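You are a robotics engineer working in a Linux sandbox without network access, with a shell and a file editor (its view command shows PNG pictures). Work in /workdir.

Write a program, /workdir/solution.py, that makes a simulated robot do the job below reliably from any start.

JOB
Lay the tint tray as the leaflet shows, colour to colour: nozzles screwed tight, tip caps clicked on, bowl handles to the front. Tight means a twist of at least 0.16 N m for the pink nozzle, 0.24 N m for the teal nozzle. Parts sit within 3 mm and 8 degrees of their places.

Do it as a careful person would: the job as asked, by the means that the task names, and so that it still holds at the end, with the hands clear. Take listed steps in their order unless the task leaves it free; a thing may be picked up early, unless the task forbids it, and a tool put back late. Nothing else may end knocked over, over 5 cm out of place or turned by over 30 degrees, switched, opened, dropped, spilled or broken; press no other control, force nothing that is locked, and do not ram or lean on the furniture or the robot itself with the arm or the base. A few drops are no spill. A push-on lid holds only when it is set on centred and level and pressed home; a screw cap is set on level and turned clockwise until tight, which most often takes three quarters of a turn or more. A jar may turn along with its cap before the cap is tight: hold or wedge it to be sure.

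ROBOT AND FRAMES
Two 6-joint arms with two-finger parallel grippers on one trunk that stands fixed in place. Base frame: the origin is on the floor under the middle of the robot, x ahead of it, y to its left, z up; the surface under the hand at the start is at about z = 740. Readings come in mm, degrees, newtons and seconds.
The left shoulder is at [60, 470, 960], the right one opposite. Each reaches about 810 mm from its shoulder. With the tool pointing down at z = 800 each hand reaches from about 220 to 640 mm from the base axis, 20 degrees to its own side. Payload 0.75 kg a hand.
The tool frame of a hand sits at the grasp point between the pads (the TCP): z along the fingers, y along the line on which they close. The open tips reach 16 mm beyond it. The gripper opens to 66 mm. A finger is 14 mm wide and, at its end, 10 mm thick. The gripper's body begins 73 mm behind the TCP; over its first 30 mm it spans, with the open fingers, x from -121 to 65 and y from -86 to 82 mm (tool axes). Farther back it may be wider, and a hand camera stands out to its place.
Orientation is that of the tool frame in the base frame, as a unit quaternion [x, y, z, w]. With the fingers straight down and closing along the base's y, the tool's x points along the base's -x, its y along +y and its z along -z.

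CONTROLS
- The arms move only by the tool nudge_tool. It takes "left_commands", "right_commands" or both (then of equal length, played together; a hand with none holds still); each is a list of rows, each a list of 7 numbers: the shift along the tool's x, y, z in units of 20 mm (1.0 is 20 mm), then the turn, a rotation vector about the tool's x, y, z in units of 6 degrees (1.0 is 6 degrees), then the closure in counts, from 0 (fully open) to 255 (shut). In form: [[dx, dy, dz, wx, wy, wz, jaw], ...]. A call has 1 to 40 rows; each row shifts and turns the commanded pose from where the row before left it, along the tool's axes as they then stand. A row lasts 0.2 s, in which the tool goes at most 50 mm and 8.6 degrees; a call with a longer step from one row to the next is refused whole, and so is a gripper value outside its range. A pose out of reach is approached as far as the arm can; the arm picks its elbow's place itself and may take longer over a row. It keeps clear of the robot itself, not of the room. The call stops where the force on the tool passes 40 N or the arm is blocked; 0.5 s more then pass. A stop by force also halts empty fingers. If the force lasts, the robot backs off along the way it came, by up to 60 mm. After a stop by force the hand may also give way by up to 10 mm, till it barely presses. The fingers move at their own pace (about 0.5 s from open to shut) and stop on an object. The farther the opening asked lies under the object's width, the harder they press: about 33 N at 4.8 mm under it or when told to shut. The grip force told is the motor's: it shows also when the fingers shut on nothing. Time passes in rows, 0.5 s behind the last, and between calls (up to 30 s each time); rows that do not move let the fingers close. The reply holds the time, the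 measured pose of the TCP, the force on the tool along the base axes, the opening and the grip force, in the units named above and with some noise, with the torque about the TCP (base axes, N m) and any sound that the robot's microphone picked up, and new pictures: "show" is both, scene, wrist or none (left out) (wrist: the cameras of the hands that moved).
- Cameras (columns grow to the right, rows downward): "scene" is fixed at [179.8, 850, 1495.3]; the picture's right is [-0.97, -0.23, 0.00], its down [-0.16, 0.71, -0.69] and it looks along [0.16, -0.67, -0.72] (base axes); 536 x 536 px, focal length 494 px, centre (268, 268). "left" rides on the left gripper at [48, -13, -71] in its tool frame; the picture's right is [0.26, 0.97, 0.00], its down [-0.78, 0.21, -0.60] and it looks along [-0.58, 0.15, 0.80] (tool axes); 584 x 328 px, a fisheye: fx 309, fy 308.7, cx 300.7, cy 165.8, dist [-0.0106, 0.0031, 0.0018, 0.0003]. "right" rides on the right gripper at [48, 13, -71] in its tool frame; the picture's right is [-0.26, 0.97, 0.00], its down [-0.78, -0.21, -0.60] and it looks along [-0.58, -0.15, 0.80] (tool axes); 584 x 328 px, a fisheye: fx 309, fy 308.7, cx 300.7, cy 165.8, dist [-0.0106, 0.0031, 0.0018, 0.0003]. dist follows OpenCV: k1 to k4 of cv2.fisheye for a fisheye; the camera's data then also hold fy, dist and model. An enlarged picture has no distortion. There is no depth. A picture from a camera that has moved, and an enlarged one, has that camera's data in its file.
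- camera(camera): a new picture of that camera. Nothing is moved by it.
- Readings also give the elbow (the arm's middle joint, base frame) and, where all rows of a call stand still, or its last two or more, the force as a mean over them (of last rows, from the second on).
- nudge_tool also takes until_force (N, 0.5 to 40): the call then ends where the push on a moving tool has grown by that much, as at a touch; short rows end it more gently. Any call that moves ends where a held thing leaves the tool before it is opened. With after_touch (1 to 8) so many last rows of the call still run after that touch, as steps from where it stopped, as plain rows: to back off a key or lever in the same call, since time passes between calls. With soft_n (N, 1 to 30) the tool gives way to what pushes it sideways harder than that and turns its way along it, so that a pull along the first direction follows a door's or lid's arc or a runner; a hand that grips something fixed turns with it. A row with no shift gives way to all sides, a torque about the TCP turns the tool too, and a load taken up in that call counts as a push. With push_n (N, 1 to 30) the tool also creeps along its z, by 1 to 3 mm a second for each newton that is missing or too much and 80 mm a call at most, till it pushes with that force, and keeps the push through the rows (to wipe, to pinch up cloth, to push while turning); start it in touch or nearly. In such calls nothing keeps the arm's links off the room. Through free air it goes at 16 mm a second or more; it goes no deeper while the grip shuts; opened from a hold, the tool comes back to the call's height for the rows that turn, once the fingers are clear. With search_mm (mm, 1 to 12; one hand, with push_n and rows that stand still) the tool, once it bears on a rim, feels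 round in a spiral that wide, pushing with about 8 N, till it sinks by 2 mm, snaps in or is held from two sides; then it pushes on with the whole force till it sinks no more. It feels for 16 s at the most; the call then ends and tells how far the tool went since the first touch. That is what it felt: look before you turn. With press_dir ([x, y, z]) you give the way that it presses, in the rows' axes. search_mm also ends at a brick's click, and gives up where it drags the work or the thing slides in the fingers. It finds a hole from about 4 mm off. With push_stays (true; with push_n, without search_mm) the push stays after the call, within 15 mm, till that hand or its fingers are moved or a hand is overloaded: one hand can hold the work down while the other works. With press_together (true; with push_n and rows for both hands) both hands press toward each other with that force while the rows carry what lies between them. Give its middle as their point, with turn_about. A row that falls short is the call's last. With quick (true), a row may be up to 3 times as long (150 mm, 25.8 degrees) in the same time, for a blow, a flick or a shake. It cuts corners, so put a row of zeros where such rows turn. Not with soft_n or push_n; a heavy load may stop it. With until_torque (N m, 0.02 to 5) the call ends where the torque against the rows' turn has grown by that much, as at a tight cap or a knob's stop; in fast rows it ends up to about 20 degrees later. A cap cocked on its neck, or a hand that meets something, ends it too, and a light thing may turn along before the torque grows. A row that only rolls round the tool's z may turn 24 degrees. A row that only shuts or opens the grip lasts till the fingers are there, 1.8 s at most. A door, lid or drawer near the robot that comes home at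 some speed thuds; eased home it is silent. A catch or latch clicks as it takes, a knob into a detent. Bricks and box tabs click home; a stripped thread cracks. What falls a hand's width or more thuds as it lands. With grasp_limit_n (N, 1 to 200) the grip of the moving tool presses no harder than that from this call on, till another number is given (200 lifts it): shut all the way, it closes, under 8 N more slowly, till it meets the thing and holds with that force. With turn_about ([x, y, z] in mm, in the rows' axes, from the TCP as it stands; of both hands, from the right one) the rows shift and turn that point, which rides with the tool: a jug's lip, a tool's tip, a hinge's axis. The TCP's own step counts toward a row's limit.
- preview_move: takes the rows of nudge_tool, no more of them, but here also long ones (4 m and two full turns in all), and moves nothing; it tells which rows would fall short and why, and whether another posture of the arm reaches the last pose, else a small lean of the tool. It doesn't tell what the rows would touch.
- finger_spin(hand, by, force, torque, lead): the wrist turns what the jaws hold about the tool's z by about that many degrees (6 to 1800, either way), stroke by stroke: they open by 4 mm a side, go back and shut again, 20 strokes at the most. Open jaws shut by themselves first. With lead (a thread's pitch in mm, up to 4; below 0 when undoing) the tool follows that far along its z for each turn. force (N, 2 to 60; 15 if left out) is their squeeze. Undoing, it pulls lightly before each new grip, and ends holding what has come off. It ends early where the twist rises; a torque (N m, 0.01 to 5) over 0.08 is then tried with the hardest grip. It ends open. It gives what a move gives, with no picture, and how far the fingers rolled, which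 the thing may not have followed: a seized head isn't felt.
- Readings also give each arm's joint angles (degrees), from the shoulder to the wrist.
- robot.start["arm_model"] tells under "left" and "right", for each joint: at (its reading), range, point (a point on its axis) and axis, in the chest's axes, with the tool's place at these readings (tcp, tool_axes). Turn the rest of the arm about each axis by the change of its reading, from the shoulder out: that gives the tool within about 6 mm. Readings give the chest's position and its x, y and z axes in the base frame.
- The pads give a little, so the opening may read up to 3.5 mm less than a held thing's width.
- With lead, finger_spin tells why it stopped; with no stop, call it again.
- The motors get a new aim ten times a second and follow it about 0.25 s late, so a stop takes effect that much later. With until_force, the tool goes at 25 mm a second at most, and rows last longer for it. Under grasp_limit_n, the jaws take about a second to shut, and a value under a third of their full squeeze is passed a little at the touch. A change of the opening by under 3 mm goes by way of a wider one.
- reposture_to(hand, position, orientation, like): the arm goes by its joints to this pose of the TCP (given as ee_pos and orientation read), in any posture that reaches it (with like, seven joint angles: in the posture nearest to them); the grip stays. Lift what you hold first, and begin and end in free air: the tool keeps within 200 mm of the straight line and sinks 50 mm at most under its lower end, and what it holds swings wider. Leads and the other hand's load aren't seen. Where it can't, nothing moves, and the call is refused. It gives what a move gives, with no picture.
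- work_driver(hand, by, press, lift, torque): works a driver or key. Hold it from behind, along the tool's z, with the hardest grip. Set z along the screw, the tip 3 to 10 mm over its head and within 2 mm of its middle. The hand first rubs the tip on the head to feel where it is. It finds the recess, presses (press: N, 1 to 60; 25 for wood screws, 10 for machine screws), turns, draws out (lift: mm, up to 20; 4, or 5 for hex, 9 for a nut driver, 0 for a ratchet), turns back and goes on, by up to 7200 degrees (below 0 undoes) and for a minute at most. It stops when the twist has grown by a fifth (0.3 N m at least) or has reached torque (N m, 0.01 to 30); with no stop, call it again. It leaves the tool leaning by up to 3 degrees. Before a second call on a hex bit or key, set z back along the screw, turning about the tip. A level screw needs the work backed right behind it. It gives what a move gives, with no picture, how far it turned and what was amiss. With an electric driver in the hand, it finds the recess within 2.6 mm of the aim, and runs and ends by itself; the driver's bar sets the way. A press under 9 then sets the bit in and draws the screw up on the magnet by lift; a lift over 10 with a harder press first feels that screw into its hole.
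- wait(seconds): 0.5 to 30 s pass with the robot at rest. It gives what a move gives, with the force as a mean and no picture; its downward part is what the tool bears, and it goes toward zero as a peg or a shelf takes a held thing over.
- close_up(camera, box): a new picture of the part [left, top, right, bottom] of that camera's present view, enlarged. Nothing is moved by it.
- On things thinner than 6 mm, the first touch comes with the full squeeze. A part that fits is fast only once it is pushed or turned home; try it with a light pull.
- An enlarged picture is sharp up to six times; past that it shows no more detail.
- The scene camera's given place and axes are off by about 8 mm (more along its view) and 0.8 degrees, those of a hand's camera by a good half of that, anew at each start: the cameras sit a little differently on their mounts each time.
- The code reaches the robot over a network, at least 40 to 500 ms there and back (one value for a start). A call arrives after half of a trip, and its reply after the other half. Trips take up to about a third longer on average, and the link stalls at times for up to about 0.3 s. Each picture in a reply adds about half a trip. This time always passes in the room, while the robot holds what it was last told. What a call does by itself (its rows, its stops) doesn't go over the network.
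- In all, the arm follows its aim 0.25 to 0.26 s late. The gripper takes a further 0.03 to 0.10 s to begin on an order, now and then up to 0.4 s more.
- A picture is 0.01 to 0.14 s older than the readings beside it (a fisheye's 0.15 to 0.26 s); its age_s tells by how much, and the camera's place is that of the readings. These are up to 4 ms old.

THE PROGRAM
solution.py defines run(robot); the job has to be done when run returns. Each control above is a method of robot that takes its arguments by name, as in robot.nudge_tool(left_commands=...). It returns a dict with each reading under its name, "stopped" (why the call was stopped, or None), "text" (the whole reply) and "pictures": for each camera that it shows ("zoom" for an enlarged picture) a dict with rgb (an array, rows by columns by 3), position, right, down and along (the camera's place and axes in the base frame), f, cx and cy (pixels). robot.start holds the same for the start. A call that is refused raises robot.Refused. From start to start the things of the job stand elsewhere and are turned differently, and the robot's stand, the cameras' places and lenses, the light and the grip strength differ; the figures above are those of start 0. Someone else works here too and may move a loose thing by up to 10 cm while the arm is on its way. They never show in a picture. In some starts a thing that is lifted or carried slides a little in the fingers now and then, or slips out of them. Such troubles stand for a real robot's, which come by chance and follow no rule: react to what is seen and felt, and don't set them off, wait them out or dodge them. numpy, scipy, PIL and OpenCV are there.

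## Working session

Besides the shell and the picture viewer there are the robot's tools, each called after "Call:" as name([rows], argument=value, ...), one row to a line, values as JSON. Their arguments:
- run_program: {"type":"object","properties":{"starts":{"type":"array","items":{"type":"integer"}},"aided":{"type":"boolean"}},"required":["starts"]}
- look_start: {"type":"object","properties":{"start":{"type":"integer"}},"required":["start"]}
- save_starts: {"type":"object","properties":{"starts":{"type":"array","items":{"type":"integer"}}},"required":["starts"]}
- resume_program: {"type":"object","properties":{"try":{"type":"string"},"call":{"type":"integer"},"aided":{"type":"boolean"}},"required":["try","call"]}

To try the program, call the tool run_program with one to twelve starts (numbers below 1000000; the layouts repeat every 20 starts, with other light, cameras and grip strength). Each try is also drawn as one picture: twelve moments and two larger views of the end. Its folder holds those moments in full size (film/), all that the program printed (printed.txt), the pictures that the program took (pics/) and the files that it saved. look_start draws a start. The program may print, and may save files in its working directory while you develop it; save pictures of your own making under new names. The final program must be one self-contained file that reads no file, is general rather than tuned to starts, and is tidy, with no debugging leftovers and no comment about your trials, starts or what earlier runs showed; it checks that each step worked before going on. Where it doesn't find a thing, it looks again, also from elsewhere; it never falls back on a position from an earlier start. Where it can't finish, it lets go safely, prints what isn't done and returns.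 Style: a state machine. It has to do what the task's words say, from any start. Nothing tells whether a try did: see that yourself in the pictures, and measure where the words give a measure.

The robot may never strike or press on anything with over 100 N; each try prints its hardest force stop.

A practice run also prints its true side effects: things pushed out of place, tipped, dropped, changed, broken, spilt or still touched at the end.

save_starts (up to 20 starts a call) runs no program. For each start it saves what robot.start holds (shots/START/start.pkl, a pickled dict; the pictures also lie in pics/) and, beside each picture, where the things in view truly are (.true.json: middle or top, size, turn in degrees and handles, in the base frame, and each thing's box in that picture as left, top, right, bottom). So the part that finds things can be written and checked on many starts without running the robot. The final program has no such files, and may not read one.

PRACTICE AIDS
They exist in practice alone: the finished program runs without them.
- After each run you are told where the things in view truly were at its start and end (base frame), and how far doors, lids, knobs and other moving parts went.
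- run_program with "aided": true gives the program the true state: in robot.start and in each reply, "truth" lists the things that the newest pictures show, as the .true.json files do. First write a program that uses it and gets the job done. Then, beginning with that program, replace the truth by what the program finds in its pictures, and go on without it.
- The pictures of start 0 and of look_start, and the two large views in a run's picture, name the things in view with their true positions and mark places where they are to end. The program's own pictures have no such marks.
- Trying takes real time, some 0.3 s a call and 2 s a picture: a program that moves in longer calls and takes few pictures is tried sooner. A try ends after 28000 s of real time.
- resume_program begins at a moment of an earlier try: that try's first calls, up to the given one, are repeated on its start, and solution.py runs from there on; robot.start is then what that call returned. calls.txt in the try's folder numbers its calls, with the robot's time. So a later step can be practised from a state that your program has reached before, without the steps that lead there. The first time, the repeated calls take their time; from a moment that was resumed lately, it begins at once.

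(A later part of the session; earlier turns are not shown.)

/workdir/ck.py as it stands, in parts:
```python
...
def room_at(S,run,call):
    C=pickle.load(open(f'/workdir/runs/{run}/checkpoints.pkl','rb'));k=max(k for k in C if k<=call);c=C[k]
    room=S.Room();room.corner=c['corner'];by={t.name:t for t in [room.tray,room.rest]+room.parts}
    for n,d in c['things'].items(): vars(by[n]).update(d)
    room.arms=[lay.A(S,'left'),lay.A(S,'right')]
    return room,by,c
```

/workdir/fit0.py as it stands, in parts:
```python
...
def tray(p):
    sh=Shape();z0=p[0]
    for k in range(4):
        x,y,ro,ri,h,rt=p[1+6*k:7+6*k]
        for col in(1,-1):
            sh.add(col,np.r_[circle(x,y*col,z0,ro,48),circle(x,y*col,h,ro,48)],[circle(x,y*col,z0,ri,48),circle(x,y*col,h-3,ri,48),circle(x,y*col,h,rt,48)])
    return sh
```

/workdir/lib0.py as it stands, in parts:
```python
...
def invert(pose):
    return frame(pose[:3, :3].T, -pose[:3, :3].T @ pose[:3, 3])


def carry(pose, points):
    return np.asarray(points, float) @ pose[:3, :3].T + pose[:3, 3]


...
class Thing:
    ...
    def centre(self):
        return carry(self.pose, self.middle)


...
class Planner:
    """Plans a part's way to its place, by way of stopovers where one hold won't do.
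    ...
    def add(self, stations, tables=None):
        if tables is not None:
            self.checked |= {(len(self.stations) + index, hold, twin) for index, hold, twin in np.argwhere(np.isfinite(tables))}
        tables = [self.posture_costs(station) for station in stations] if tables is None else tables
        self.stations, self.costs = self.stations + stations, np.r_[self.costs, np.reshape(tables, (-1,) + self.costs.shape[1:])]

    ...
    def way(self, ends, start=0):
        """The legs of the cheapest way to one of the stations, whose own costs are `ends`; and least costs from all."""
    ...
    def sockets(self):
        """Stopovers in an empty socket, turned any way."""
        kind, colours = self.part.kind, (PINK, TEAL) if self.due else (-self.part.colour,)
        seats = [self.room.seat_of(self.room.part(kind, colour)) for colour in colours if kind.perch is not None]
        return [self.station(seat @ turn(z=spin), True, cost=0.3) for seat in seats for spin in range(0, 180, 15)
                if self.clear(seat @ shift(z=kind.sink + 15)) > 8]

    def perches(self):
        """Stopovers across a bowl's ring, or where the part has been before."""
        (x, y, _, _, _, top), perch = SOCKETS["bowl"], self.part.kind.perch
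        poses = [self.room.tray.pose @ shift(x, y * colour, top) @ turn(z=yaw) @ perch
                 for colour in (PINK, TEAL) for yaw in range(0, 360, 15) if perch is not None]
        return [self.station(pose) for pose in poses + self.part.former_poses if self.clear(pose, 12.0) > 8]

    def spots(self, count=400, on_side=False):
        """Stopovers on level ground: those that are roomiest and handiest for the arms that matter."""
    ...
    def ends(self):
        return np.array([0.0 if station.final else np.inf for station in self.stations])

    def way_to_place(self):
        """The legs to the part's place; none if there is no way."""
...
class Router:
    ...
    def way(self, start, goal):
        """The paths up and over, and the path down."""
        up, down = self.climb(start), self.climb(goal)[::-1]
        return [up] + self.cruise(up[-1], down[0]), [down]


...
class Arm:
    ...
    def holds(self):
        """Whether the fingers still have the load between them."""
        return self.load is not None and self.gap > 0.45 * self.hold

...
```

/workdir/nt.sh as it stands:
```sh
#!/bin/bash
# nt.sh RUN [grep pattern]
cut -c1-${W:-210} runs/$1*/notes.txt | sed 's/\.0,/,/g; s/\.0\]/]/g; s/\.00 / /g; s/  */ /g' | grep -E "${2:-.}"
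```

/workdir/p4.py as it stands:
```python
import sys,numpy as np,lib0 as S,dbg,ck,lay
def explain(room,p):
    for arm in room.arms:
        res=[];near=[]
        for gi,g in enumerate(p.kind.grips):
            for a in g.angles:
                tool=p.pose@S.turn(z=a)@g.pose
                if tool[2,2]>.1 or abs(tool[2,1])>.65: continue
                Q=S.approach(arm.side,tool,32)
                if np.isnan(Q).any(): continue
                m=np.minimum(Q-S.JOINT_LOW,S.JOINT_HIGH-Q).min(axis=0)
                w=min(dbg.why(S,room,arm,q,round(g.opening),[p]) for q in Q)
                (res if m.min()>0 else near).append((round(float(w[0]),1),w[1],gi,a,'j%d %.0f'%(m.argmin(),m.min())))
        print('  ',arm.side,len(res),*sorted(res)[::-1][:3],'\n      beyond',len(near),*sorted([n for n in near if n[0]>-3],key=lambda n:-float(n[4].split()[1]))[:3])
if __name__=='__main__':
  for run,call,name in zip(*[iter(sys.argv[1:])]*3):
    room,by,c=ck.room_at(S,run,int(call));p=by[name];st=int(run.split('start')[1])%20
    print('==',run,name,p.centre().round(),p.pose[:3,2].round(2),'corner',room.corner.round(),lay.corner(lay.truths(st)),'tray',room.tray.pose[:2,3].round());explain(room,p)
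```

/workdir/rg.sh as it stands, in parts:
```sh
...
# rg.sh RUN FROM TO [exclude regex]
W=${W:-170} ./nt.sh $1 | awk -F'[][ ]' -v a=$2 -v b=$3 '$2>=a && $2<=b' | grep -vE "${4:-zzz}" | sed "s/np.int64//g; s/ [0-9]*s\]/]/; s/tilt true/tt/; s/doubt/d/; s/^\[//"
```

```bash
cd /workdir && W=200 ./nt.sh 038_start28 'pink tip cap' | cut -c1-200 | head -30; cat src/e_room.py
```

```text
[65 174s] cand pink tip cap [0.87 0.8 0.55 0.44 0.32] sup 0.75 [407.12 -39.58 745.78] [ 0.19 0.98 -0.01]
[65 174s] cand pink tip cap [0.87 0.84 0.81 0.72 0.49] sup 0.98 [408.66 -36.39 748.77] [ 0. 0. -1.]
[65 174s] cand pink tip cap [0.88 0.78 0.58 0.45 0.32] sup 0.75 [407.04 -40.1 745.87] [-0.19 -0.98 0.01]
[65 174s] cand pink tip cap [0.82 0.72 0.69 0.59 0.48] sup 0.84 [407.57 -34.67 748.81] [-0. 0. 1.]
[65 174s] cand pink tip cap [0.86 0.7 0.46 0.4 0.37] sup 0.55 [412.43 -37.96 746.49] [-0.93 0.36 -0. ]
[65 174s] find pink tip cap 0.84 0.87
[67 211s] fit pink tip cap OK n [16] sup 1 moved [ 0.07 -0.66 -0.03] 0.0deg doubt 1.6 err [-1.27 0.94 -0.26] tilt true 0 mine 180.0
[116 292s] fit pink tip cap weak n [0] sup 0 moved [-0. 0. 0.] 0.0deg doubt 4.4 err [-1.27 0.94 -0.26] tilt true 0 mine 180.0
[136 319s] fit pink tip cap weak n [0] sup 0 moved [-0. 0. 0.] 0.0deg doubt 4.4 err [-1.27 0.94 -0.26] tilt true 0 mine 180.0
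[166 368s] fit pink tip cap OK n [16] sup 1 moved [ 0.28 -0.66 -0.09] 0.0deg doubt 1.5 err [-0.99 0.28 -0.35] tilt true 0 mine 180.0
[262 556s] fit pink tip cap weak n [0] sup 0 moved [0. 0. 0.] 0.0deg doubt 4.4 err [-0.99 0.28 -0.35] tilt true 0 mine 180.0
[386 807s] fit pink tip cap OK n [15] sup 0.94 moved [ 0.41 0.01 -0.06] 0.1deg doubt 1.2 err [-0.58 0.29 -0.4 ] tilt true 0 mine 179.9
[426 860s] STATE plan pink tip cap
[426 860s] PLAN pink tip cap []
[426 860s] TROUBLE there is no way to carry the pink tip cap 
[426 860s] STATE recover pink tip cap
[434 915s] fit pink tip cap OK n [16 16 16] sup 1 moved [ 1.02 0.93 -0.25] 0.1deg doubt 1.7 err [ 0.44 1.22 -0.65] tilt true 0 mine 179.9
[434 915s] STATE choose pink tip cap
[434 915s] STATE plan pink tip cap
[434 915s] PLAN pink tip cap []
[434 915s] TROUBLE there is no way to carry the pink tip cap 
[434 915s] STATE recover pink tip cap
[440 959s] fit pink tip cap OK n [16 16 16] sup 1 moved [ 0.06 0.35 -0.22] 0.0deg doubt 1.7 err [ 0.5 1.57 -0.87] tilt true 0 mine 179.8
[440 959s] STATE choose pink tip cap
[443 1001s] fit pink tip cap weak n [0] sup 0 moved [-0. -0. 0.] 0.0deg doubt 4.4 err [ 0.5 1.57 -0.87] tilt true 0 mine 179.8
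[475 1051s] fit pink tip cap OK n [16 16 15] sup 0.98 moved [-1.02 -1.61 0.1 ] 0.0deg doubt 1.6 err [-0.52 -0.04 -0.78] tilt true 0 mine 179.8
[482 1080s] fit pink tip cap OK n [15 9 16] sup 0.98 moved [-0.28 0.02 0.12] 0.0deg doubt 1.6 err [-0.8 -0.02 -0.65] tilt true 0 mine 179.8
[489 1114s] fit pink tip cap weak n [0 0 0] sup 0 moved [ 0. -0. 0.] 0.0deg doubt 4.4 err [-0.8 -0.02 -0.65] tilt true 0 mine 179.8
[496 1140s] fit pink tip cap OK n [ 4 14 0] sup 1 moved [-0.22 -0.22 -0.09] 0.0deg doubt 2.0 err [-1.03 -0.24 -0.74] tilt true 0 mine 179.8
[512 1190s] fit pink tip cap OK n [ 0 0 16] sup 1 moved [-0.42 1.3 -0.17] 0.0deg doubt 2.5 err [-1.45 1.06 -0.91] tilt true 0 mine 179.8
# ---------------------------------------------------------------- the room, and keeping clear of it

BACK_OFF = 45.0


class Solids:
    """Convex pieces, each grown by its margin, for quick tests against many points."""

    def __init__(self, pieces, margins, pose=np.eye(4)):
        faces = [piece.faces @ invert(pose) - [0, 0, 0, margin] for piece, margin in zip(pieces, margins)]
        self.starts = np.cumsum([0] + [len(some) for some in faces[:-1]])
        self.faces = np.concatenate(faces).astype(np.float32)
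        skins = [np.r_[piece.skin(24.0), piece.points[::max(1, len(piece.points) // 16)]] for piece in pieces]
        self.points = carry(pose, np.concatenate(skins))
        self.margins = np.repeat(margins, [len(skin) for skin in skins])

    def distance(self, points):
        if not len(points):
            return 99.0
        return float(np.maximum.reduceat(self.faces[:, :3] @ points.T.astype(np.float32) + self.faces[:, 3:], self.starts).min())


@functools.lru_cache(maxsize=None)
def hand_solids(side, gap):
    return Solids(hand_shape(side, gap), [0.0, 0.0, 4.0, 4.0, 4.0, 4.0])


UPPER_BALLS = np.array([[0, 0, 0, 0, 0, 0, 0, 0, 28, 59.5], [60, 100, 140, 175, 210, 240, 270, 296, 300, 300],
                        [55, 40, 30, 30, 30, 30, 32, 40, 50, 53]])
FORE_BALLS = np.array([[0.1, 0.17, 0.22, 0.27, 0.32, 0.37, 0.42, 0.48, 0.55, 0.63, 0.72, 0.81, 0.9, 1.0],
                       [46, 30, 26, 26, 26, 26, 26, 29, 31, 35, 37, 38, 38, 38]])
BALL_RADII = np.r_[UPPER_BALLS[2], FORE_BALLS[1]]


def arm_balls(side, q):
    """The tool's pose, and the centres of balls that fill the upper arm and the forearm."""
    elbow, wrist, pose = links(side, q)
    upper = SHOULDER[side] + UPPER_BALLS[:2].T @ (_about_z(q[0]) @ _about_y(q[1]))[:, ::2].T
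    return pose, np.r_[upper, elbow + np.outer(FORE_BALLS[0], wrist - elbow)]


class Room:
    """The furniture, the things on the table and the arms."""

    def __init__(self):
        self.tray = Thing("tray", tray_shape() + TRAY_RIM)
        self.rest = Thing("brush rest", BRUSH_REST)
        self.parts = [Thing("%s %s" % (name, kind.name), kind.shape(colour), kind, colour)
                      for kind in LEAFLET for name, colour in (("pink", PINK), ("teal", TEAL))]
        self.corner = None
        self.arms = []

    def part(self, kind, colour):
        return next(part for part in self.parts if part.kind is kind and part.colour == colour)

    def things(self):
        return [thing for thing in [self.tray, self.rest] + self.parts if thing.pose is not None]

    def base_of(self, part):
        """The thing that carries the part once it is in its place."""
        below = {NOZZLE: BOTTLE, CAP: NOZZLE}.get(part.kind)
        return self.part(below, part.colour) if below else self.tray

    def seat_of(self, part, base=None):
        """The part's pose in its place, but for its spin."""
        base = self.base_of(part).pose if base is None else base
        if part.kind.name in SOCKETS:
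            x, y = SOCKETS[part.kind.name][:2]
            return base @ shift(x, y * part.colour, FLOOR)
        return base @ shift(z=NOZZLE_SEAT if part.kind is NOZZLE else CAP_SEAT)

    def move(self, thing, pose):
        """Gives a thing a new believed pose; the parts that sit in or on it go along."""
        for part in self.parts:
            if part.seated and self.base_of(part) is thing:
                self.move(part, pose @ invert(thing.pose) @ part.pose)
        thing.pose = pose

    def forget(self, thing):
        """Drops what is known of a part's place, and of those on it."""
        for part in self.parts:
            if part.seated and self.base_of(part) is thing:
                self.forget(part)
        thing.pose = thing.grip = None
        thing.seated = thing.propped = thing.done = False

    def spin_error(self, part):
        """By how much a seated part is turned from how it should stand."""
        spin, period = heading((invert(self.tray.pose) @ part.pose)[:3, 0]) - part.kind.spin, part.kind.period
        return 0.0 if part.kind in ROUND else (spin + period / 2) % period - period / 2

    def on_rest(self):
        """The brushes that lie level and raised over the table."""
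        lying_free = [part for part in self.things() if part.kind is BRUSH and part.grip is None and not part.propped]
        return [part for part in lying_free if 9 < part.centre()[2] - TABLE < 18 and self.ground(part.centre()) == TABLE]

    def place_rest(self):
        """Takes the brush rest, which has no colour to be seen by, to lie under its brushes."""
        brushes = [part.pose for part in self.on_rest()]
        middle = np.mean([carry(pose, [0, 0, 107]) for pose in brushes], axis=0) if brushes else None
        if brushes and (self.rest.pose is None or len(brushes) > 1 or norm(middle - self.rest.centre()) > 45):
            self.rest.pose = shift(*middle[:2], TABLE) @ turn(z=heading(brushes[0][:3, 2]) + 90)

    def ground(self, place):
        """The height of the table, or of the tray's floor, at this place."""
        x, y, _ = carry(invert(self.tray.pose), place)
        return TABLE + FLOOR * (abs(x) < 100 and abs(y) < 165)

    def on_table(self, place):
        return (place[:2] > self.corner - 15).all() and (place[:2] < self.tray.pose[:2, 3] + [420, 520]).all()

    def boxes(self):
        """The furniture as boxes: the way into each one's frame, and its half sizes."""
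        def box(*span):
            return shift(*-np.mean(span, axis=1)), np.ptp(span, axis=1) / 2

        boxes = [box((-300, 172), (-640, 640), (820, 882)), box((150, 1000), (-1000, 2000), (600, TABLE))]
        if self.corner is not None:
            x, y = self.corner
            boxes += [box((x + 85, x + 430), (y - 900, y - 37), (0, 1345)), box((x + 68, x + 430), (y - 900, y - 20), (1295, 1345))]
        if self.tray.pose is not None:
            x, y = self.tray.pose[:2, 3]
            behind = [thing.points()[:, 0].max() + 10 for thing in self.things() if thing.grip is None]
            leaflet = shift(max(behind + [x + 245]), y + 325, TABLE) @ turn(y=34) @ shift(50, 0, 165)
            boxes += [(invert(leaflet), np.array([50, 600, 165])), (invert(self.tray.pose), np.array([100, 165, FLOOR]))]
        return boxes

    def space(self, arm, without=(), alone=False):
        return Space(self, arm, without, alone)


class Space:
    """The room as it stands now, as one arm has to reckon with it."""

    def __init__(self, room, arm, without, alone):
        self.side = arm.side
        standing = [thing.points() for thing in room.things() if thing.grip is None and thing not in without]
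        self.cloud = np.concatenate(standing + [np.zeros((1, 3))])
        boxes = room.boxes()
        self.turns = np.concatenate([into[:3, :3] for into, _ in boxes])
        self.shifts = np.concatenate([into[:3, 3] for into, _ in boxes])[:, None]
        self.halves = np.concatenate([half for _, half in boxes])[:, None]
        other = next(one for one in room.arms if one is not arm)
        pose, centres = arm_balls(other.side, other.home if alone else other.q)
        hand = carry(pose, hand_solids(other.side, OPEN).points[::4])
        self.other, self.other_radii = np.r_[centres, hand], np.r_[BALL_RADII, np.full(len(hand), 15.0)] + 28.0

    def off_furniture(self, points):
        beyond = (np.abs(self.turns @ points.T + self.shifts) - self.halves).reshape(-1, 3, len(points))
        return (np.sqrt((np.maximum(beyond, 0) ** 2).sum(axis=1)) + np.minimum(beyond.max(axis=1), 0)).min(axis=0)

    def clearance(self, q, gap, load=None):
        """How far the arm, and the solids `load` in its hand, keep from everything, beyond their margins."""
        pose, centres = arm_balls(self.side, q)
        least, radii, limb = 99.0, BALL_RADII, len(BALL_RADII)
        for solids in [hand_solids(self.side, float(round(gap)))] + ([load] if load else []):
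            points = carry(pose, solids.points)
            centres, radii = np.r_[centres, points], np.r_[radii, solids.margins]
            near = ((self.cloud > points.min(axis=0) - 30) & (self.cloud < points.max(axis=0) + 30)).all(axis=1)
            least = min(least, solids.distance(carry(invert(pose), self.cloud[near])))
        least = min(least, (self.off_furniture(centres) - radii).min())
        if least < -2.0:
            return least
        low = np.flatnonzero(centres[:limb, 2] < TABLE + 260)
        if len(low):
            least = min(least, (cdist(centres[low], self.cloud[::4]).min(axis=1) - radii[low]).min() - 6.0)
        few = np.r_[0:limb, limb:len(centres):4]
        return min(least, (cdist(centres[few], self.other) - radii[few, None] - self.other_radii).min())
```

```bash
cd /workdir && cat ov.py | head -40; ls runs/038_start21/pics | sed -n 1,400p | grep -E '^(19|20)' | head; sed -n '/^class Fit/,$p' src/b_view.py
```

```text
"""ov.py OUT SIZE COLS RUN calls... RUN calls...: views with the fitted outlines (negative call: plain)"""
import sys,numpy as np,cv2,lib0 as S
from lg import *
room=S.Room();by={t.name:t for t in [room.tray,room.rest]+room.parts};ims=[];want=[]
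for a in sys.argv[4:]:
    if 'start' in a: L=load(a);continue
    n=int(a);want.append(n)
    e=next(e for e in L if e['tag']=='view' and e['n']==abs(n));v=fullview(e,S);im=v.rgb.copy()
    for k,d in e['state']['things'].items(): vars(by[k]).update(d)
    if n>0:
        for f in L:
            if f['tag']=='fit' and n in f['views']:
                t=by[f['name']];overlay(S,v,f['pose'],t.pieces,im,S.Sight.blockers(type("X",(),dict(room=room)),v,t))
    ims.append(im)
mont(ims,'pics/'+sys.argv[1]+'.png',int(sys.argv[3]),int(sys.argv[2]),want)
206_zoom.json
206_zoom.png
207_zoom.json
207_zoom.png
class Fit:
    """A thing's pose, fitted to its outline in one or more views.

    `spread` is how far each of the pose's three shifts and three turns, in the axes of `about`,
    is expected to be off; a zero holds it fast. Each view may be off by its own `doubt` besides,
    and the colours may bleed a little over their borders.
    """

    def __init__(self, views, pieces, pose, spread, about, reaches, others=None, start=None):
        self.views, self.pieces = views, pieces
        self.others = others or [()] * len(views)
        self.about, self.rest = about, invert(about) @ pose
        doubts = [view.doubt if len(views) > 1 else 0.0 for view in views]
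        self.prior = 1.0 / np.maximum(np.r_[spread, np.repeat(doubts, 3), 0.2], 1e-4) ** 2
        self.x = np.zeros(len(self.prior)) if start is None else start.x
        self.information = np.zeros((len(self.x), len(self.x)))
        self.found, self.expected = np.zeros(len(views), int), np.zeros(len(views), int)
        for reach in reaches:
            self._round(reach)
        self.pose = self.about @ step(self.x[:6]) @ self.rest
        self.count = int(self.found.sum())
        self.support = self.count / max(self.expected.sum(), 1)
        self.good = self.count >= 10 and self.support >= 0.4
        self.denied = self.expected.sum() >= 16 and self.support < 0.3

    def seen_in(self, k, change=0.0):
        """The pose as view k alone has it."""
        return self.about @ step(self.x[:6] + np.r_[self.x[6 + 3 * k:9 + 3 * k], 0, 0, 0] + change) @ self.rest

    def doubt_at(self, point):
        """How unsure the place of this point of the thing is."""
        slope = np.c_[np.eye(3), np.radians(np.cross(np.eye(3), carry(self.rest, point)).T)]
        return float(np.sqrt(np.trace(slope @ np.linalg.inv(self.information + np.diag(self.prior))[:6, :6] @ slope.T)))

    def _round(self, reach):
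        error, slope, source = np.zeros(0), np.zeros((0, len(self.x))), np.zeros(0, int)
        for k, (view, others) in enumerate(zip(self.views, self.others)):
            point, spot, normal, colour = outline(view, self.seen_in(k), self.pieces, others)
            self.expected[k] = len(point)
            if len(point):
                offset, good = find_edges(view, spot, normal, colour, reach)
                here, *near = [(view.project(carry(self.seen_in(k, change), point[good])) * normal[good]).sum(axis=1)
                               for change in np.r_[np.zeros((1, 6)), np.eye(6) * 0.01]]
                rows = np.zeros((good.sum(), len(self.x)))
                rows[:, :6] = (np.array(near) - here).T / 0.01
                rows[:, 6 + 3 * k:9 + 3 * k] = rows[:, :3]
                rows[:, -1] = view.scale_at(self.about[:3, 3])
                error = np.r_[error, rows[:, -1] * self.x[-1] - offset[good]]
                slope, source = np.r_[slope, rows], np.r_[source, [k] * len(rows)]
        scale, change = max(0.7, reach / 4.0), np.zeros(len(self.x))
        for _ in range(4):
            weight = 0.25 / (scale ** 2 + (error + slope @ change) ** 2)
            self.information = slope.T @ (slope * weight[:, None])
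            change = -np.linalg.solve(self.information + np.diag(self.prior), slope.T @ (weight * error) + self.prior * self.x)
        self.x = self.x + change
        self.found = np.bincount(source[np.abs(error + slope @ change) < 1.6].astype(int), minlength=len(self.views))


def match_roughly(view, pose, pieces, reach):
    """The pose that slides, turns and scales a thing's outline onto its colours in the picture."""
    point, spot, normal, colour = outline(view, pose, pieces, spacing=12.0)
    if len(point) < 12:
        return pose
    tint = np.pad(cv2.GaussianBlur(view.tint, (0, 0), 2), 1)
    across, down = (grid.ravel() for grid in np.meshgrid(*[np.arange(-reach, reach + 1, 3)] * 2))

    def tint_at(pixels):
        rows = np.clip(pixels[:, 1:] + down + 1, 0, tint.shape[0] - 1).astype(int)
        return tint[rows, np.clip(pixels[:, :1] + across + 1, 0, tint.shape[1] - 1).astype(int)]

    best, target, middle = -1.0, spot, spot.mean(axis=0)
    for roll in (-6, -3, 0, 3, 6):
        for size in (0.94, 1.0, 1.06):
            moved = middle + (spot - middle) @ turn(z=roll)[:2, :2].T * size
            merit = (colour[:, None] * (tint_at(moved - 3 * normal) - tint_at(moved + 4 * normal))).mean(axis=0)
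            k = merit.argmax()
            if merit[k] > best:
                best, target = merit[k], moved + [across[k], down[k]]

    def placed(x):
        return view.pose @ step(x) @ invert(view.pose) @ pose

    def misses(x):
        return np.r_[(view.project(carry(placed(x), point)) - target).ravel() / 10, x[:3] / 6, x[3:] / 4]

    return placed(least_squares(misses, np.zeros(6)).x)
```

```bash
cd /workdir && export OMP_NUM_THREADS=1 OPENBLAS_NUM_THREADS=1; cat lg.py | head -40; python ov.py t 500 3 038_start21 190 -201 201 && echo ok
```

```text
import pickle,cv2,numpy as np,sys
def load(run):
    L=pickle.load(open(f'/workdir/runs/{run}/log.pkl','rb'))
    for e in L:
        if 'png' in e: e['rgb']=cv2.imdecode(np.frombuffer(e['png'],np.uint8),1)
    return L
def mont(ims,out,n=3,size=None,labels=None):
    ims=[i if size is None else cv2.resize(i,(size,int(size*i.shape[0]/i.shape[1])),interpolation=cv2.INTER_AREA) for i in ims]
    h=max(i.shape[0] for i in ims);w=max(i.shape[1] for i in ims)
    M=np.zeros((h*((len(ims)+n-1)//n),w*n,3),np.uint8)
    for k,i in enumerate(ims):
        i=i.copy()
        if labels: cv2.putText(i,str(labels[k]),(4,16),0,0.5,(255,255,0),1)
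        M[k//n*h:k//n*h+i.shape[0],k%n*w:k%n*w+i.shape[1]]=i
    cv2.imwrite(out,M[...,::-1])
def toview(e,S):
    p=e['pose'];v=S.View(dict(rgb=e['rgb'],position=p[:3,3],right=p[:3,0],down=p[:3,1],along=p[:3,2],f=e['f'],cx=e['c'][0],cy=e['c'][1]))
    return v
def rectify(v,o,ex,ey,xr,yr,s,grid=10):
    X,Y=np.meshgrid(np.arange(xr[0],xr[1],1/s)+.5/s,np.arange(yr[1],yr[0],-1/s)-.5/s)
    P=np.array(o,float)+X[...,None]*np.array(ex)+Y[...,None]*np.array(ey)
    p=(v.project(P)-.5).astype(np.float32);im=cv2.remap(v.rgb,p[...,0],p[...,1],cv2.INTER_CUBIC)
    if grid:
        ov=im.copy()
        for x in range(int(np.ceil(xr[0]/grid))*grid,int(xr[1]),grid):
            c=int((x-xr[0])*s);cv2.line(ov,(c,0),(c,im.shape[0]),(0,0,255),1);cv2.putText(im,str(x),(c+2,im.shape[0]-4),0,.35,(0,0,255),1);cv2.putText(ov,str(x),(c+2,im.shape[0]-4),0,.35,(0,0,255),1)
        for y in range(int(np.ceil(yr[0]/grid))*grid,int(yr[1]),grid):
            c=int((yr[1]-y)*s);cv2.line(ov,(0,c),(im.shape[1],c),(0,0,255),1);cv2.putText(im,str(y),(2,c-2),0,.35,(0,0,255),1);cv2.putText(ov,str(y),(2,c-2),0,.35,(0,0,255),1)
        im=cv2.addWeighted(im,.65,ov,.35,0)
    return im
def overlay(S,v,pose,pieces,im=None,others=(),edges=True):
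    im=v.rgb.copy() if im is None else im
    for p in S.patches(v,pose,pieces):
        if p.piece.colour==0:
            for q in p.border(8)[1]: cv2.circle(im,tuple(np.floor(np.clip(q,-1e4,1e4)).astype(int)),1,(0,0,255),-1)
    pt,sp,n,c=S.outline(v,pose,pieces,others)
    if len(sp):
        off,good=S.find_edges(v,sp,n,c,3)
        for q,o,g in zip(sp,off,good): cv2.circle(im,tuple(np.floor(q).astype(int)),1,(0,255,0) if g and abs(o)<1.6 else (255,255,0) if g else (255,0,0),-1)
    return im
ok
```

View /workdir/pics/t.png

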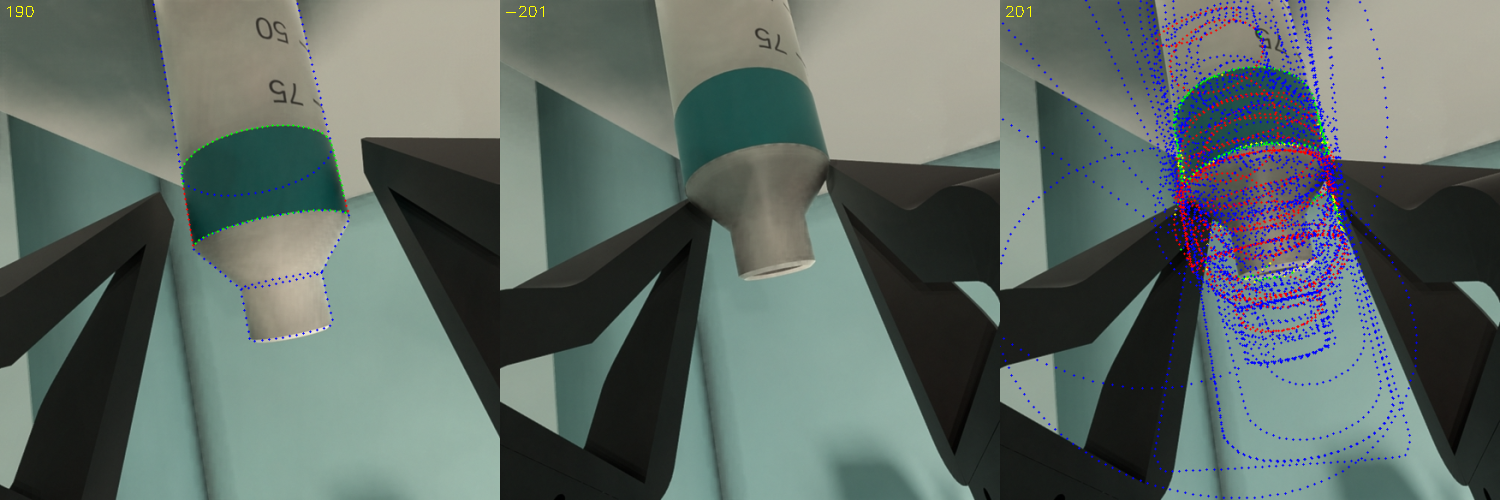

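```bash
cd /workdir && export OMP_NUM_THREADS=1 OPENBLAS_NUM_THREADS=1; W=220 ./nt.sh 038_start54 'PLAN|TROUBLE|DRAW' | sed 's/np.int64//g; s/array//g' | cut -c1-200 | head -50; python p4.py 038_start54 943 'pink tube'; cat p1.py
```

```text
[63 164s] PLAN pink brush [('left', 11, (180), 5.9, ([ 38., 156., 22.]))]
[118 263s] PLAN teal brush [('left', 43, (160), 8.8, ([ 38., -156., 22.]))]
[166 346s] PLAN pink bottle [('right', 3, (120), 2.5, 'F')]
[228 451s] PLAN teal bottle [('right', 2, (330), 1.9, 'F')]
[280 525s] PLAN teal nozzle [('right', 3, (165), 3, 'F')]
[451 822s] PLAN pink nozzle [('right', 4, (225), 3.7, 'F')]
[569 1044s] PLAN teal tip cap [('right', 3, (195), 2.6, 'F')]
[574 1081s] TROUBLE the teal tip cap is not where it was 
[581 1098s] PLAN teal tip cap [('right', 3, (165), 2.5, 'F')]
[590 1122s] TROUBLE the teal tip cap is not where it was 
[603 1146s] PLAN teal tip cap [('right', 4, (300), 3.1, 'F')]
[756 1347s] TROUBLE the teal tip cap does not click on 
[763 1362s] PLAN teal tip cap [('right', 30, (0), 4.1, 'F')]
[792 1404s] PLAN pink tip cap [('right', 4, (195), 2.9, 'F')]
[837 1467s] PLAN teal tube [('right', 26, (180), 7.6, ([ 128., -295., 16.])), ('right', 0, (0), 3.9, 'F')]
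[878 1551s] PLAN teal tube [('right', 17, (0), 5.4, 'F')]
[943 1643s] PLAN pink tube []
[943 1643s] TROUBLE there is no way to carry the pink tube 
[950 1686s] PLAN pink tube []
[950 1686s] TROUBLE there is no way to carry the pink tube 
[956 1722s] PLAN teal brush [('right', 13, (180), 2.7, 'F')]
[1016 1832s] PLAN pink brush [('left', 13, (180), 2.8, 'F')]
[1075 1926s] PLAN teal bowl [('left', 1, (315), 2.2, 'F')]
[1122 2016s] PLAN pink bowl [('left', 5, (90), 2.2, 'F')]
== 038_start54 pink tube [ 332. -213.  749.] [ 0.12 -0.99 -0.08] corner [ 281. -314.] [ 280. -320.] tray [417.  49.]
   left 7 (4.8, 'fingB-table', 54, 180, 'j1 2') (3.0, 'fingB-table', 43, 180, 'j1 1') (0.5, 'fingA-table', 61, 0, 'j1 0') 
      beyond 13 (-0.8, 'fingA-table', 23, 0, 'j1 -0') (3.2, 'fingA-table', 38, 0, 'j1 -1') (5.1, 'fingA-table', 49, 0, 'j1 -1')
   right 162 (9.6, 'fingB-table', 47, 345, 'j4 32') (9.6, 'fingA-table', 52, 165, 'j4 33') (9.2, 'fingB-table', 48, 345, 'j5 29') 
      beyond 17 (-1.1, 'fingA-table', 35, 15, 'j3 -1') (-1.0, 'fingB-table', 40, 195, 'j4 -1') (1.4, 'fingB-table', 51, 195, 'j4 -1')
import sys,time,os,numpy as np,lib0 as S
from lay import *
import dbg
WHY=os.environ.get('WHY','').split(',');ONLY=os.environ.get('ONLY')
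def show(room,p,l):
    m=S.carry(S.invert(room.tray.pose)@l.end.pose,p.middle)
    return '%s%d%s'%(l.arm.side[0],p.kind.grips.index(l.grip),'' if 0 else '>s' if l.end.socketed else '>%d,%d,%d'%tuple(m))
def put(p,l): p.pose=l.end.pose@S.turn(z=l.spin);p.seated=l.end.socketed
for st in map(int,sys.argv[1:]):
    room=build(S,st);t=time.time();out=[]
    for p in room.parts:
        if p.kind is S.BRUSH and (not ONLY or 'brush' in ONLY):
            for l in S.plan_ahead(room,p):
                out.append('[%s %s %.0f]'%(p.name[0],show(room,p,l),l.cost));put(p,l)
    for kind in S.LEAFLET:
        todo=[p for p in room.parts if p.kind is kind];skip=ONLY and kind.name not in ONLY;skip or out.append('|'+kind.name[:3])
        while todo:
            p=todo[0] if skip else S.best_first(room,todo);todo.remove(p)
            if p.name in WHY: print(p.name,'here',p.centre().round());dbg.station(S,room,p,p.pose);os.environ.get('GOAL') and dbg.station(S,room,p,room.seat_of(p),range(p.kind.spin,360,p.kind.period),True)
            if not skip:
                P=S.Planner(room,p);w=P.way_to_place()
                c='%.1f'%w[0].cost if w else 'FAIL(%d,%d)'%tuple(np.isfinite(P.costs[:2]).sum(axis=(1,2)))
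                out.append(p.name[0]+':'+c+('('+' '.join(show(room,p,l) for l in w)+')' if len(w)>1 else ''))
            p.pose=room.seat_of(p)@S.turn(z=p.kind.spin);p.seated=p.done=True
    print(st,*out,'%.0fs'%(time.time()-t),flush=True)
```

```bash
cd /workdir && cat src/g_arm.py | sed -n 1,175p
```

```text
# ---------------------------------------------------------------- ways through the room

CRUISE = TABLE + 135.0
SLACK = 3.0
STRETCHED = 50.0


class Trouble(Exception):
    """A step did not work out as it should."""


class NoWay(Trouble):
    """An arm can't get to where it is wanted; it has not moved."""


class Moved(Trouble):
    """A thing is not where it was seen last."""

    def __init__(self, text, thing):
        super().__init__(text)
        self.thing = thing


def stride(a, b):
    """How far apart two poses of the tool are; a degree counts as 5 mm."""
    way = step_of(invert(a) @ b)
    return max(norm(way[:3]), 5.0 * norm(way[3:]))


def joint_line(side, a, b):
    count = int(max(np.abs(b - a) * [9, 10, 8, 5, 5, 5]) / 16) + 1
    return [a + (b - a) * (i + 1) / count for i in range(count)]


def tool_line(side, a, b):
    """The postures along the straight line between two poses; None if one is out of reach."""
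    count = int(stride(a, b) / 12) + 1
    path = postures_for(side, np.array([blend(a, b, i / count) for i in range(count + 1)]))
    return list(path[1:]) if within_range(path, SLACK).all() and np.abs(np.diff(path, axis=0)).max() < 20 else None


def paced(side, path, pace):
    """Postures one row apart along a path, setting off and arriving gently."""
    poses = [forward(side, q) for q in path]
    run = np.cumsum([0.0] + [stride(a, b) + 1e-6 for a, b in zip(poses, poses[1:])])
    marks = [0.0]
    while marks[-1] < run[-1]:
        marks.append(marks[-1] + min(pace, 6 + 0.7 * marks[-1], 4 + 0.4 * (run[-1] - marks[-1])))
    return list(np.stack([np.interp(marks[1:], run, column) for column in np.transpose(path)], axis=1))


class Router:
    """Finds one arm's way: up from between the things, over them, and down again."""

    def __init__(self, room, arm, alone=False):
        self.side, self.space, self.load = arm.side, room.space(arm, alone=alone), arm.load
        self.gap = arm.gap if arm.load else arm.opening
        self.solids = arm.load and Solids(arm.load.pieces, [0.0] * len(arm.load.pieces), arm.load.grip)
        self.points = np.concatenate([one.points for one in (hand_solids(arm.side, OPEN), self.solids) if one])
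        self.level = arm.load is not None and arm.load.kind is BOTTLE and arm.load.pose[2, 2] > 0.9

    def lowest(self, q):
        pose = forward(self.side, q)
        return (self.points @ pose[2, :3]).min() + pose[2, 3]

    def clearance(self, q):
        return self.space.clearance(q, self.gap, self.solids)

    def passes(self, path, margin, height=0.0):
        path = path[len(path) // 2::-1] + path[len(path) // 2 + 1:]
        if self.level and any((forward(self.side, q) @ self.load.grip)[2, 2] < 0.93 for q in path):
            return False
        return all(self.lowest(q) >= height for q in path) and all(self.clearance(q) >= margin for q in path)

    def climb(self, q):
        pose, rise = forward(self.side, q), CRUISE - self.lowest(q)
        inward = unit(np.r_[(SHOULDER[self.side] - pose[:3, 3])[:2], 0.0])
        margin, best = min(self.clearance(q), 12.0) - 1.0, [q]

        def merit(path):
            return self.lowest(path[-1]) - 2.0 * max(0.0, STRETCHED - path[-1][2])

        for slant in (0 * inward, 0.4 * inward, -0.7 * pose[:3, 2], inward, -0.5 * inward, 2 * inward):
            way = UP + slant * [1, 1, 0]
            for share in (1.0, 0.6, 0.3) if rise > 2 else ():
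                path = tool_line(self.side, pose, shift(*way * rise * share) @ pose)
                if path and merit(path) > merit(best) + 5 and self.passes(path, margin):
                    best = [q] + path
        return best

    def stopovers(self, a, b):
        """Postures high over the table by way of which the arm may get from a to b."""
        chance, poses = np.random.default_rng(0), [forward(self.side, q) for q in (a, b)]
        for count in range(1500):
            place = blend(*poses, chance.random())[:3, 3] + (chance.normal(size=3) + [0, 0, 0.5]) * min(30 + count, 150)
            turned = turn(z=chance.uniform(-180, 180)) @ poses[count % 2] if count % 3 else blend(*poses, chance.random())
            q = posture(self.side, frame(turned[:3, :3], place))
            if q is not None:
                yield q

    def cruise(self, a, b):
        margin = min(self.clearance(a), self.clearance(b), 22.0) - 1.0
        height = min(self.lowest(a), self.lowest(b), CRUISE) - 12.0

        def link(a, b):
            lines = (joint_line(self.side, a, b), tool_line(self.side, forward(self.side, a), forward(self.side, b)))
            return next(([a] + line for line in lines if line and self.passes(line, margin, height)), None)

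        direct = link(a, b)
        if direct:
            return [direct]
        outs, ins = [], []
        for via in itertools.islice((q for q in self.stopovers(a, b) if self.passes([q], margin, height)), 120):
            out, back = link(a, via), link(via, b)
            if out and back:
                return [out, back]
            pairs = [(out, other) for other in ins[-4:] if out] + [(other, back) for other in outs[-4:] if back]
            for first, last in pairs:
                middle = link(first[-1], last[0])
                if middle:
                    return [first, middle, last]
            outs, ins = outs + [out] * bool(out), ins + [back] * bool(back)
        raise NoWay("the %s arm finds no free way" % self.side)

    def way(self, start, goal):
        """The paths up and over, and the path down."""
        up, down = self.climb(start), self.climb(goal)[::-1]
        return [up] + self.cruise(up[-1], down[0]), [down]


# ---------------------------------------------------------------- the arms

#                   waist, shoulder, elbow, forearm, wrist, roll
EFFORT = np.array([0.3, 0.6, 0.42, 0.2, 0.2, 0.1])
TRIM_LIMIT = np.array([0.15, 0.5, 0.4, 0.25, 0.3, 0.2])
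STIFFNESS = np.radians([160.0, 250.0, 400.0, 100.0, 100.0, 22.0])
HOMES = {"left": pointing((90, 700, 1080), 60), "right": pointing((60, -190, 1080), 90)}


def usual_lag(side, q):
    """How far from its command friction and weight leave each joint: when it came rising, and when falling."""
    _, wrist, pose = links(side, q)
    reach = norm((wrist + 100 * pose[:3, 2] - SHOULDER[side])[:2]) / 500
    return np.array([[-0.16, 0.68 * reach - 0.38, 0.0, -0.12, -0.15, -0.12], [0.16, 2.45 * reach, 0.75, 0.12, 0.28, 0.12]])


def weighting(axis, across, along):
    """Scales a miss of the tool by its tolerances across and along an axis."""
    lengthwise, weight = np.outer(axis, axis), np.eye(6) * 0.8
    weight[:3, :3] = (np.eye(3) - lengthwise) / across + lengthwise / along
    return weight


class Arm:
    """One arm. Poses and joint angles are true ones: the readings plus the calibrated offsets.

    Friction lets a joint rest anywhere in a band round its command. The edges of that band, the
    usual lags plus a `trim` felt on the way, are added to the commands in advance.
    """

    def __init__(self, robot, side, room):
        self.robot, self.side, self.room = robot, side, room
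        self.lens = View(robot.start["pictures"][side])
        self.offset = np.zeros(6)
        self.trim = np.zeros((2, 6))
        self.sightings = []
        self.opening, self.snaps = OPEN, 0
        self.load, self.hold = None, 0.0
        self.squints = [0.0]
        self.leaving_gap = None
        self.read(robot.start)
        self.given_mount = self.mount = invert(self.reading) @ self.lens.given
        self.command = self.reading
        self.home = posture(side, HOMES[side])
```

```bash
cd /workdir && export OMP_NUM_THREADS=1 OPENBLAS_NUM_THREADS=1; grep -n "SOCKETS = " -A6 src/c_shapes.py; cat > p5.py <<'E'
import sys,time,numpy as np,lib0 as S,dbg,ck
room,by,c=ck.room_at(S,'038_start54',943);p=by['pink tube']
inv=S.invert(room.tray.pose)
for t in room.parts:
    if not t.done: print(t.name,S.carry(inv,t.centre()).round(),(inv@t.pose)[:3,2].round(2))
P=S.Planner(room,p)
for i in (0,1):
    for side in('left','right'):
        k=[(round(float(P.costs[i,h].min()),1),p.kind.grips.index(P.holds[h][1]),P.holds[h][2]) for h in range(len(P.holds)) if P.sides[h]==side and np.isfinite(P.costs[i,h].min())]
        print(i,side,len(k),sorted(k)[:8])
t=time.time();sp=P.spots(5000);print(len(sp),time.time()-t,len(P.perches()),len(P.sockets()))
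P.add(sp);print(time.time()-t);w=P.way(P.ends())[0];print(time.time()-t,[(l.arm.side,p.kind.grips.index(l.grip),round(l.cost,1),S.carry(l.end.local,p.middle).round(),P.stations.index(l.end)) for l in w])
for name in('pink brush','teal brush'):
    o=by[name];keep=o.pose;o.pose=None;t=time.time();w=S.Planner(room,p).way_to_place();o.pose=keep
    print('without',name,round(time.time()-t),[(l.arm.side,p.kind.grips.index(l.grip),round(l.cost,1),S.carry(l.end.local,p.middle).round(),l.end.local[:3,2].round(1)) for l in w])
E
timeout 500 python p5.py
```

```text
111:SOCKETS = {"bottle": (62.0, 36.0, 26.9, 23.0, 24.8, 32.2),
112-           "tube": (66.0, 92.0, 13.4, 9.55, 11.55, 25.3),
113-           "brush": (60.0, 140.0, 8.9, 4.05, 6.0, 52.0),
114-           "bowl": (-38.0, 80.0, 41.1, 37.1, 38.85, 18.2)}
115-
116-
117-def tray_shape():
pink tube [-103. -255.    9.] [ 0.05 -1.   -0.07]
pink brush [-32.  89.  21.] [-0.71 -0.7  -0.  ]
teal brush [-29. -92.  22.] [-0.7   0.72 -0.01]
pink bowl [205. 301.  23.] [-0.    0.01  1.  ]
teal bowl [-12. 280.  22.] [-0.    0.01  1.  ]
0 left 3 [(1.6, 54, 0), (1.9, 43, 0), (2.3, 61, 0)]
0 right 125 [(0.0, 36, 165), (0.0, 37, 165), (0.0, 41, 165), (0.0, 42, 165), (0.0, 47, 165), (0.0, 48, 165), (0.0, 52, 165), (0.0, 53, 165)]
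1 left 33 [(0.0, 30, 0), (0.1, 31, 0), (0.2, 32, 0), (0.3, 33, 0), (0.4, 0, 0), (0.4, 13, 0), (0.4, 17, 0), (0.4, 55, 0)]
1 right 0 []
1485 4.17637300491333 0 12
11.35424256324768
22.688384532928467 [('left', 43, np.float64(9.5), array([ 90., 260.,  10.]), 1284), ('left', 2, np.float64(3.3), array([66., 92., 67.]), 1)]
without pink brush 2 [('right', 37, np.float64(7.1), array([-38.,  80.,  27.]), array([ 0. ,  1. , -0.1])), ('left', 2, np.float64(3.3), array([66., 92., 67.]), array([0., 0., 1.]))]
without teal brush 2 [('right', 20, np.float64(6.5), array([-38., -80.,  27.]), array([-1. ,  0.3, -0.1])), ('left', 0, np.float64(2.9), array([66., 92., 67.]), array([0., 0., 1.]))]
```

```bash
cd /workdir && cp -r src src_ctx12 && sed -n 175,391p src/g_arm.py
```

```text
    def read(self, reply):
        side, way = self.side, 1 if self.side == "left" else -1
        self.reading = frame(Rotation.from_quat(reply[side + "_orientation"]).as_matrix(), reply[side + "_ee_pos"])
        self.joints = np.delete(reply[side + "_joint angles"], 2) * [-way, 1, 1, way, 1, way]
        self.gap, self.clock = reply[side + "_finger_gap"], reply["time_s"]
        self.force, self.torque = np.array(reply[side + "_contact_force"]), np.array(reply[side + "_ft_torque"])
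        self.snaps += "snap" in reply["text"]
        self._stands_at(self.reading)

    def _stands_at(self, reading):
        """Takes the joint angles that best suit both their own coarse readings and that of the tool's pose."""
        rough, weight = forward(self.side, self.joints), np.array([12.0] * 3 + [16.0] * 3)
        miss = np.r_[reading[:3, 3] - rough[:3, 3], turn_of(reading @ invert(rough))]
        rows = np.r_[jacobian(self.side, self.joints) * weight[:, None], np.eye(6) * 15.0]
        self.angles = self.joints + np.linalg.lstsq(rows, np.r_[miss * weight, np.zeros(6)], rcond=None)[0]
        if self.load:
            self.load.pose = self.pose @ self.load.grip

    @property
    def q(self):
        return self.angles + self.offset

    @property
    def pose(self):
        return forward(self.side, self.q)

    @property
    def aimed(self):
        aimed = postures_for(self.side, self.command)
        return self.aim(self.q, 0.0) if np.isnan(aimed).any() else aimed

    @property
    def squint(self):
        """From the tool to midway between the pads, as the camera has seen it on the parts held so far."""
        return shift(y=np.median(self.squints))

    def holds(self):
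        """Whether the fingers still have the load between them."""
        return self.load is not None and self.gap > 0.45 * self.hold

    def aim(self, q, push):
        """The command for resting at q, leaning into each joint's friction by `push` (-1 to 1)."""
        rising, falling = usual_lag(self.side, q) + self.trim
        return q - self.offset - (rising + falling) / 2 + (falling - rising) / 2 * push

    def pressure(self, force):
        """What to add to the command for the tool to press with this force."""
        return jacobian(self.side, self.q)[:3].T @ np.degrees(force) / 1000 / STIFFNESS

    def take_over(self):
        """Gives the arm a command that is known exactly, where it stands."""
        self.command = forward(self.side, self.aim(self.q, 0.0))
        place, turned = self.command[:3, 3], Rotation.from_matrix(self.command[:3, :3]).as_quat()
        with contextlib.suppress(self.robot.Refused):
            self.read(self.robot.reposture_to(hand=self.side, position=place.tolist(), orientation=turned.tolist()))

    def _play(self, goals, options):
        """Plays rows through these commanded poses; returns why they were stopped, if they were.

        The robot takes a row to 0.1 mm and 0.01 degrees.
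        """
        rows, poses, pose, fell_short = [], [], self.command, False
        jaw = int(round(np.clip(255 * (1 - self.opening / OPEN), 0, 255)))
        for goal in goals:
            count = int(stride(pose, goal) / 42) + 1
            for target in [blend(pose, goal, (i + 1) / count) for i in range(count)]:
                way = step_of(invert(pose) @ target)
                way = np.r_[way[:3].round(1), way[3:].round(2)]
                rows.append(np.r_[way[:3] / 20, way[3:] / 6].tolist() + [jaw])
                pose = pose @ step(way)
                poses.append(pose)
        for first in range(0, len(rows), 40):
            reply = self.robot.nudge_tool(**{self.side + "_commands": rows[first:first + 40]}, **options)
            self.command = poses[first:first + 40][-1]
            self.read(reply)
            if reply["stopped"]:
                return reply["stopped"]
            fell_short |= "out of reach" in reply["text"]
        if fell_short:
            self.take_over()
        return None

    def send(self, goals, **options):
        """As _play. A stretched arm takes its own friction for a large force, so it may go on after a stop."""
        for _ in range(4):
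            stopped = self._play(goals, options)
            if not stopped:
                return
            self.take_over()
            if self.q[2] > STRETCHED or "force" not in stopped:
                break
            goals = goals[int(np.argmin([stride(self.command, goal) for goal in goals])):]
        raise Trouble("the %s arm was stopped: %s" % (self.side, stopped))

    def drive(self, aims):
        self.send([forward(self.side, aim) for aim in aims])

    def set_fingers(self, opening, **options):
        self.opening = opening
        self.send([self.command] * 3, **options)

    def relax(self):
        """Takes the command back to where the tool presses on nothing."""
        self.trim *= 0.0
        self.drive([self.aim(self.q, 0.0)] * 2)

    def aims_along(self, path, extra):
        self.trim *= 0.0
        middle, aims = self.aim(self.q, 0.0), []
        push = np.clip((self.aimed - extra - middle) / (self.aim(self.q, 1.0) - middle), -1, 1)
        for q, change in zip(path, np.diff(np.r_[[self.q], path], axis=0)):
            push = np.clip(push + change / 0.12, -1, 1)
            aims.append(self.aim(q, push) + extra)
        return aims + [aims[-1]] * 2

    def follow(self, path, extra=0.0):
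        """Moves through the postures in `path`, one row each; `extra` is added to the commands."""
        self.drive(self.aims_along(path, extra))

    def travel(self, goal, watch=None):
        """Goes to this posture, keeping clear of everything; `watch` is called before the way down."""
        over, down = Router(self.room, self).way(self.q, goal)
        for paths, then in ((over, watch), (down, None)) if watch else ((over + down, None),):
            rows = [q for path in paths if len(path) > 1 for q in paced(self.side, path, 38.0)]
            if rows:
                self.follow(rows)
            if then:
                then()

    def slide(self, goal, pace=15.0, extra=0.0):
        """Goes to this pose along a straight line."""
        path = tool_line(self.side, self.pose, goal)
        if path is None:
            raise Trouble("the %s arm can't reach along its line" % self.side)
        self.follow(paced(self.side, [self.q] + path, pace), extra)

    def miss(self, goal, point):
        return np.r_[carry(goal, point) - carry(self.pose, point), turn_of(goal @ invert(self.pose))]

    def correct(self, goal, point, weight):
        """One step toward the goal, by the joints with little friction and those that need not turn round."""
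        before, aimed, miss = self.q, self.aimed, weight @ self.miss(goal, point)
        slope = jacobian(self.side, before)
        slope[:3] += np.cross(np.radians(slope[3:]).T, self.pose[:3, :3] @ point).T
        slack = np.zeros(6)
        for _ in range(3):
            effort = np.diag(EFFORT + 2.5 * slack) / max(1.0, norm(miss) / 6)
            change = np.linalg.lstsq(np.r_[weight @ slope, effort], np.r_[miss, np.zeros(6)], rcond=None)[0]
            slack = np.maximum(slack, np.sign(change) * (self.aim(before, np.sign(change)) - aimed))
        way = np.sign(change) * (np.abs(change) * np.linalg.norm(weight @ slope, axis=0) > 0.2)
        self.drive([np.where(way == 0, aimed, self.aim(before + change, way))] * 2)
        self.trim += 0.3 * (self.q - before - change) * [way > 0, way < 0]
        self.trim = np.clip(self.trim, -TRIM_LIMIT, TRIM_LIMIT)
        DEV['it'] = DEV.get('it', 0) + 1

    def settle(self, goal, point=(0, 0, 0), axis=UP, across=0.7, along=2.0, tries=8):
        """Works the tool's `point` onto its place at the pose `goal`; returns by how much it still misses."""
        weight = weighting(axis, across, along)
        for _ in range(tries):
            miss = self.miss(goal, point)
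            if norm((weight @ miss)[:3]) < 1.0 and norm(miss[3:]) < 1.5:
                break
            self.correct(goal, point, weight)
        return self.miss(goal, point)[:3]

    def steer(self, goal, point=(0, 0, 0), pace=8.0, across=1.2, give=6.0):
        """Goes toward this pose in short, corrected steps, or till it trails them by `give`; returns the way left."""
        start = self.pose
        way = carry(goal, point) - carry(start, point)
        count, axis = int(norm(way) / pace) + 1, unit(way)
        for i in range(count):
            target = blend(start, goal, (i + 1) / count)
            for _ in range(3):
                self.correct(target, point, weighting(axis, across, 2.0))
                miss = self.miss(target, point)[:3]
                bearing = miss @ axis > 1.5 and axis[2] < -0.9 and self.force[2] > 16.0
                if bearing or norm(np.cross(miss, axis)) < across and miss @ axis < give:
                    break
            if bearing or miss @ axis > give:
                break
        return float(self.miss(goal, point)[:3] @ axis)

    def push(self, force):
        """Lets the robot feel its way along this force till it presses with it."""
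        way = self.command[:3, :3].T @ unit(force)
        self._play([self.command] * 10, {"push_n": norm(force), "press_dir": way.tolist()})
        note('pushed', self.force, self.pose[:3, 3])
        self.take_over()

    def press(self, force):
        """Leans on what the tool bears on with about this force, without wandering sideways."""
        extra = self.pressure(force)
        if self._play([forward(self.side, self.aim(self.q, np.clip(extra / 0.3, -1, 1)) + extra)] * 3, {}):
            self.take_over()
        note('pressed', force, self.force, self.pose[:3, 3])

    def twist(self, path, extra, torque):
        """As follow, but only till the torque against it has grown by so much; tells whether it has."""
        stopped = self._play([forward(self.side, aim) for aim in self.aims_along(path, extra)], {"until_torque": torque})
        if stopped:
            self.take_over()
        return bool(stopped) and "torque" in stopped

    def camera_at(self, pose):
        """The hand camera's plain view as it would stand at this pose of the tool."""
        self.lens.pose = pose @ self.mount
        return self.lens

    def look(self, points, span=120.0, doubt=0.7):
        """An undistorted picture around these points, at least `span` wide there."""
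        box = self.camera_at(self.pose).box_around(points, span)
        view = View(self.robot.close_up(camera=self.side, box=box)["pictures"]["zoom"])
        self._stands_at(view.given @ invert(self.given_mount))
        view.pose, view.doubt, view.load, view.tool = self.pose @ self.mount, doubt, self.load, self.pose
        view.fingers = patches(view, self.pose @ self.squint, hand_shape(self.side, self.gap)[:2], 1.5 * view.scale_at(self.pose[:3, 3]))
        return view
```

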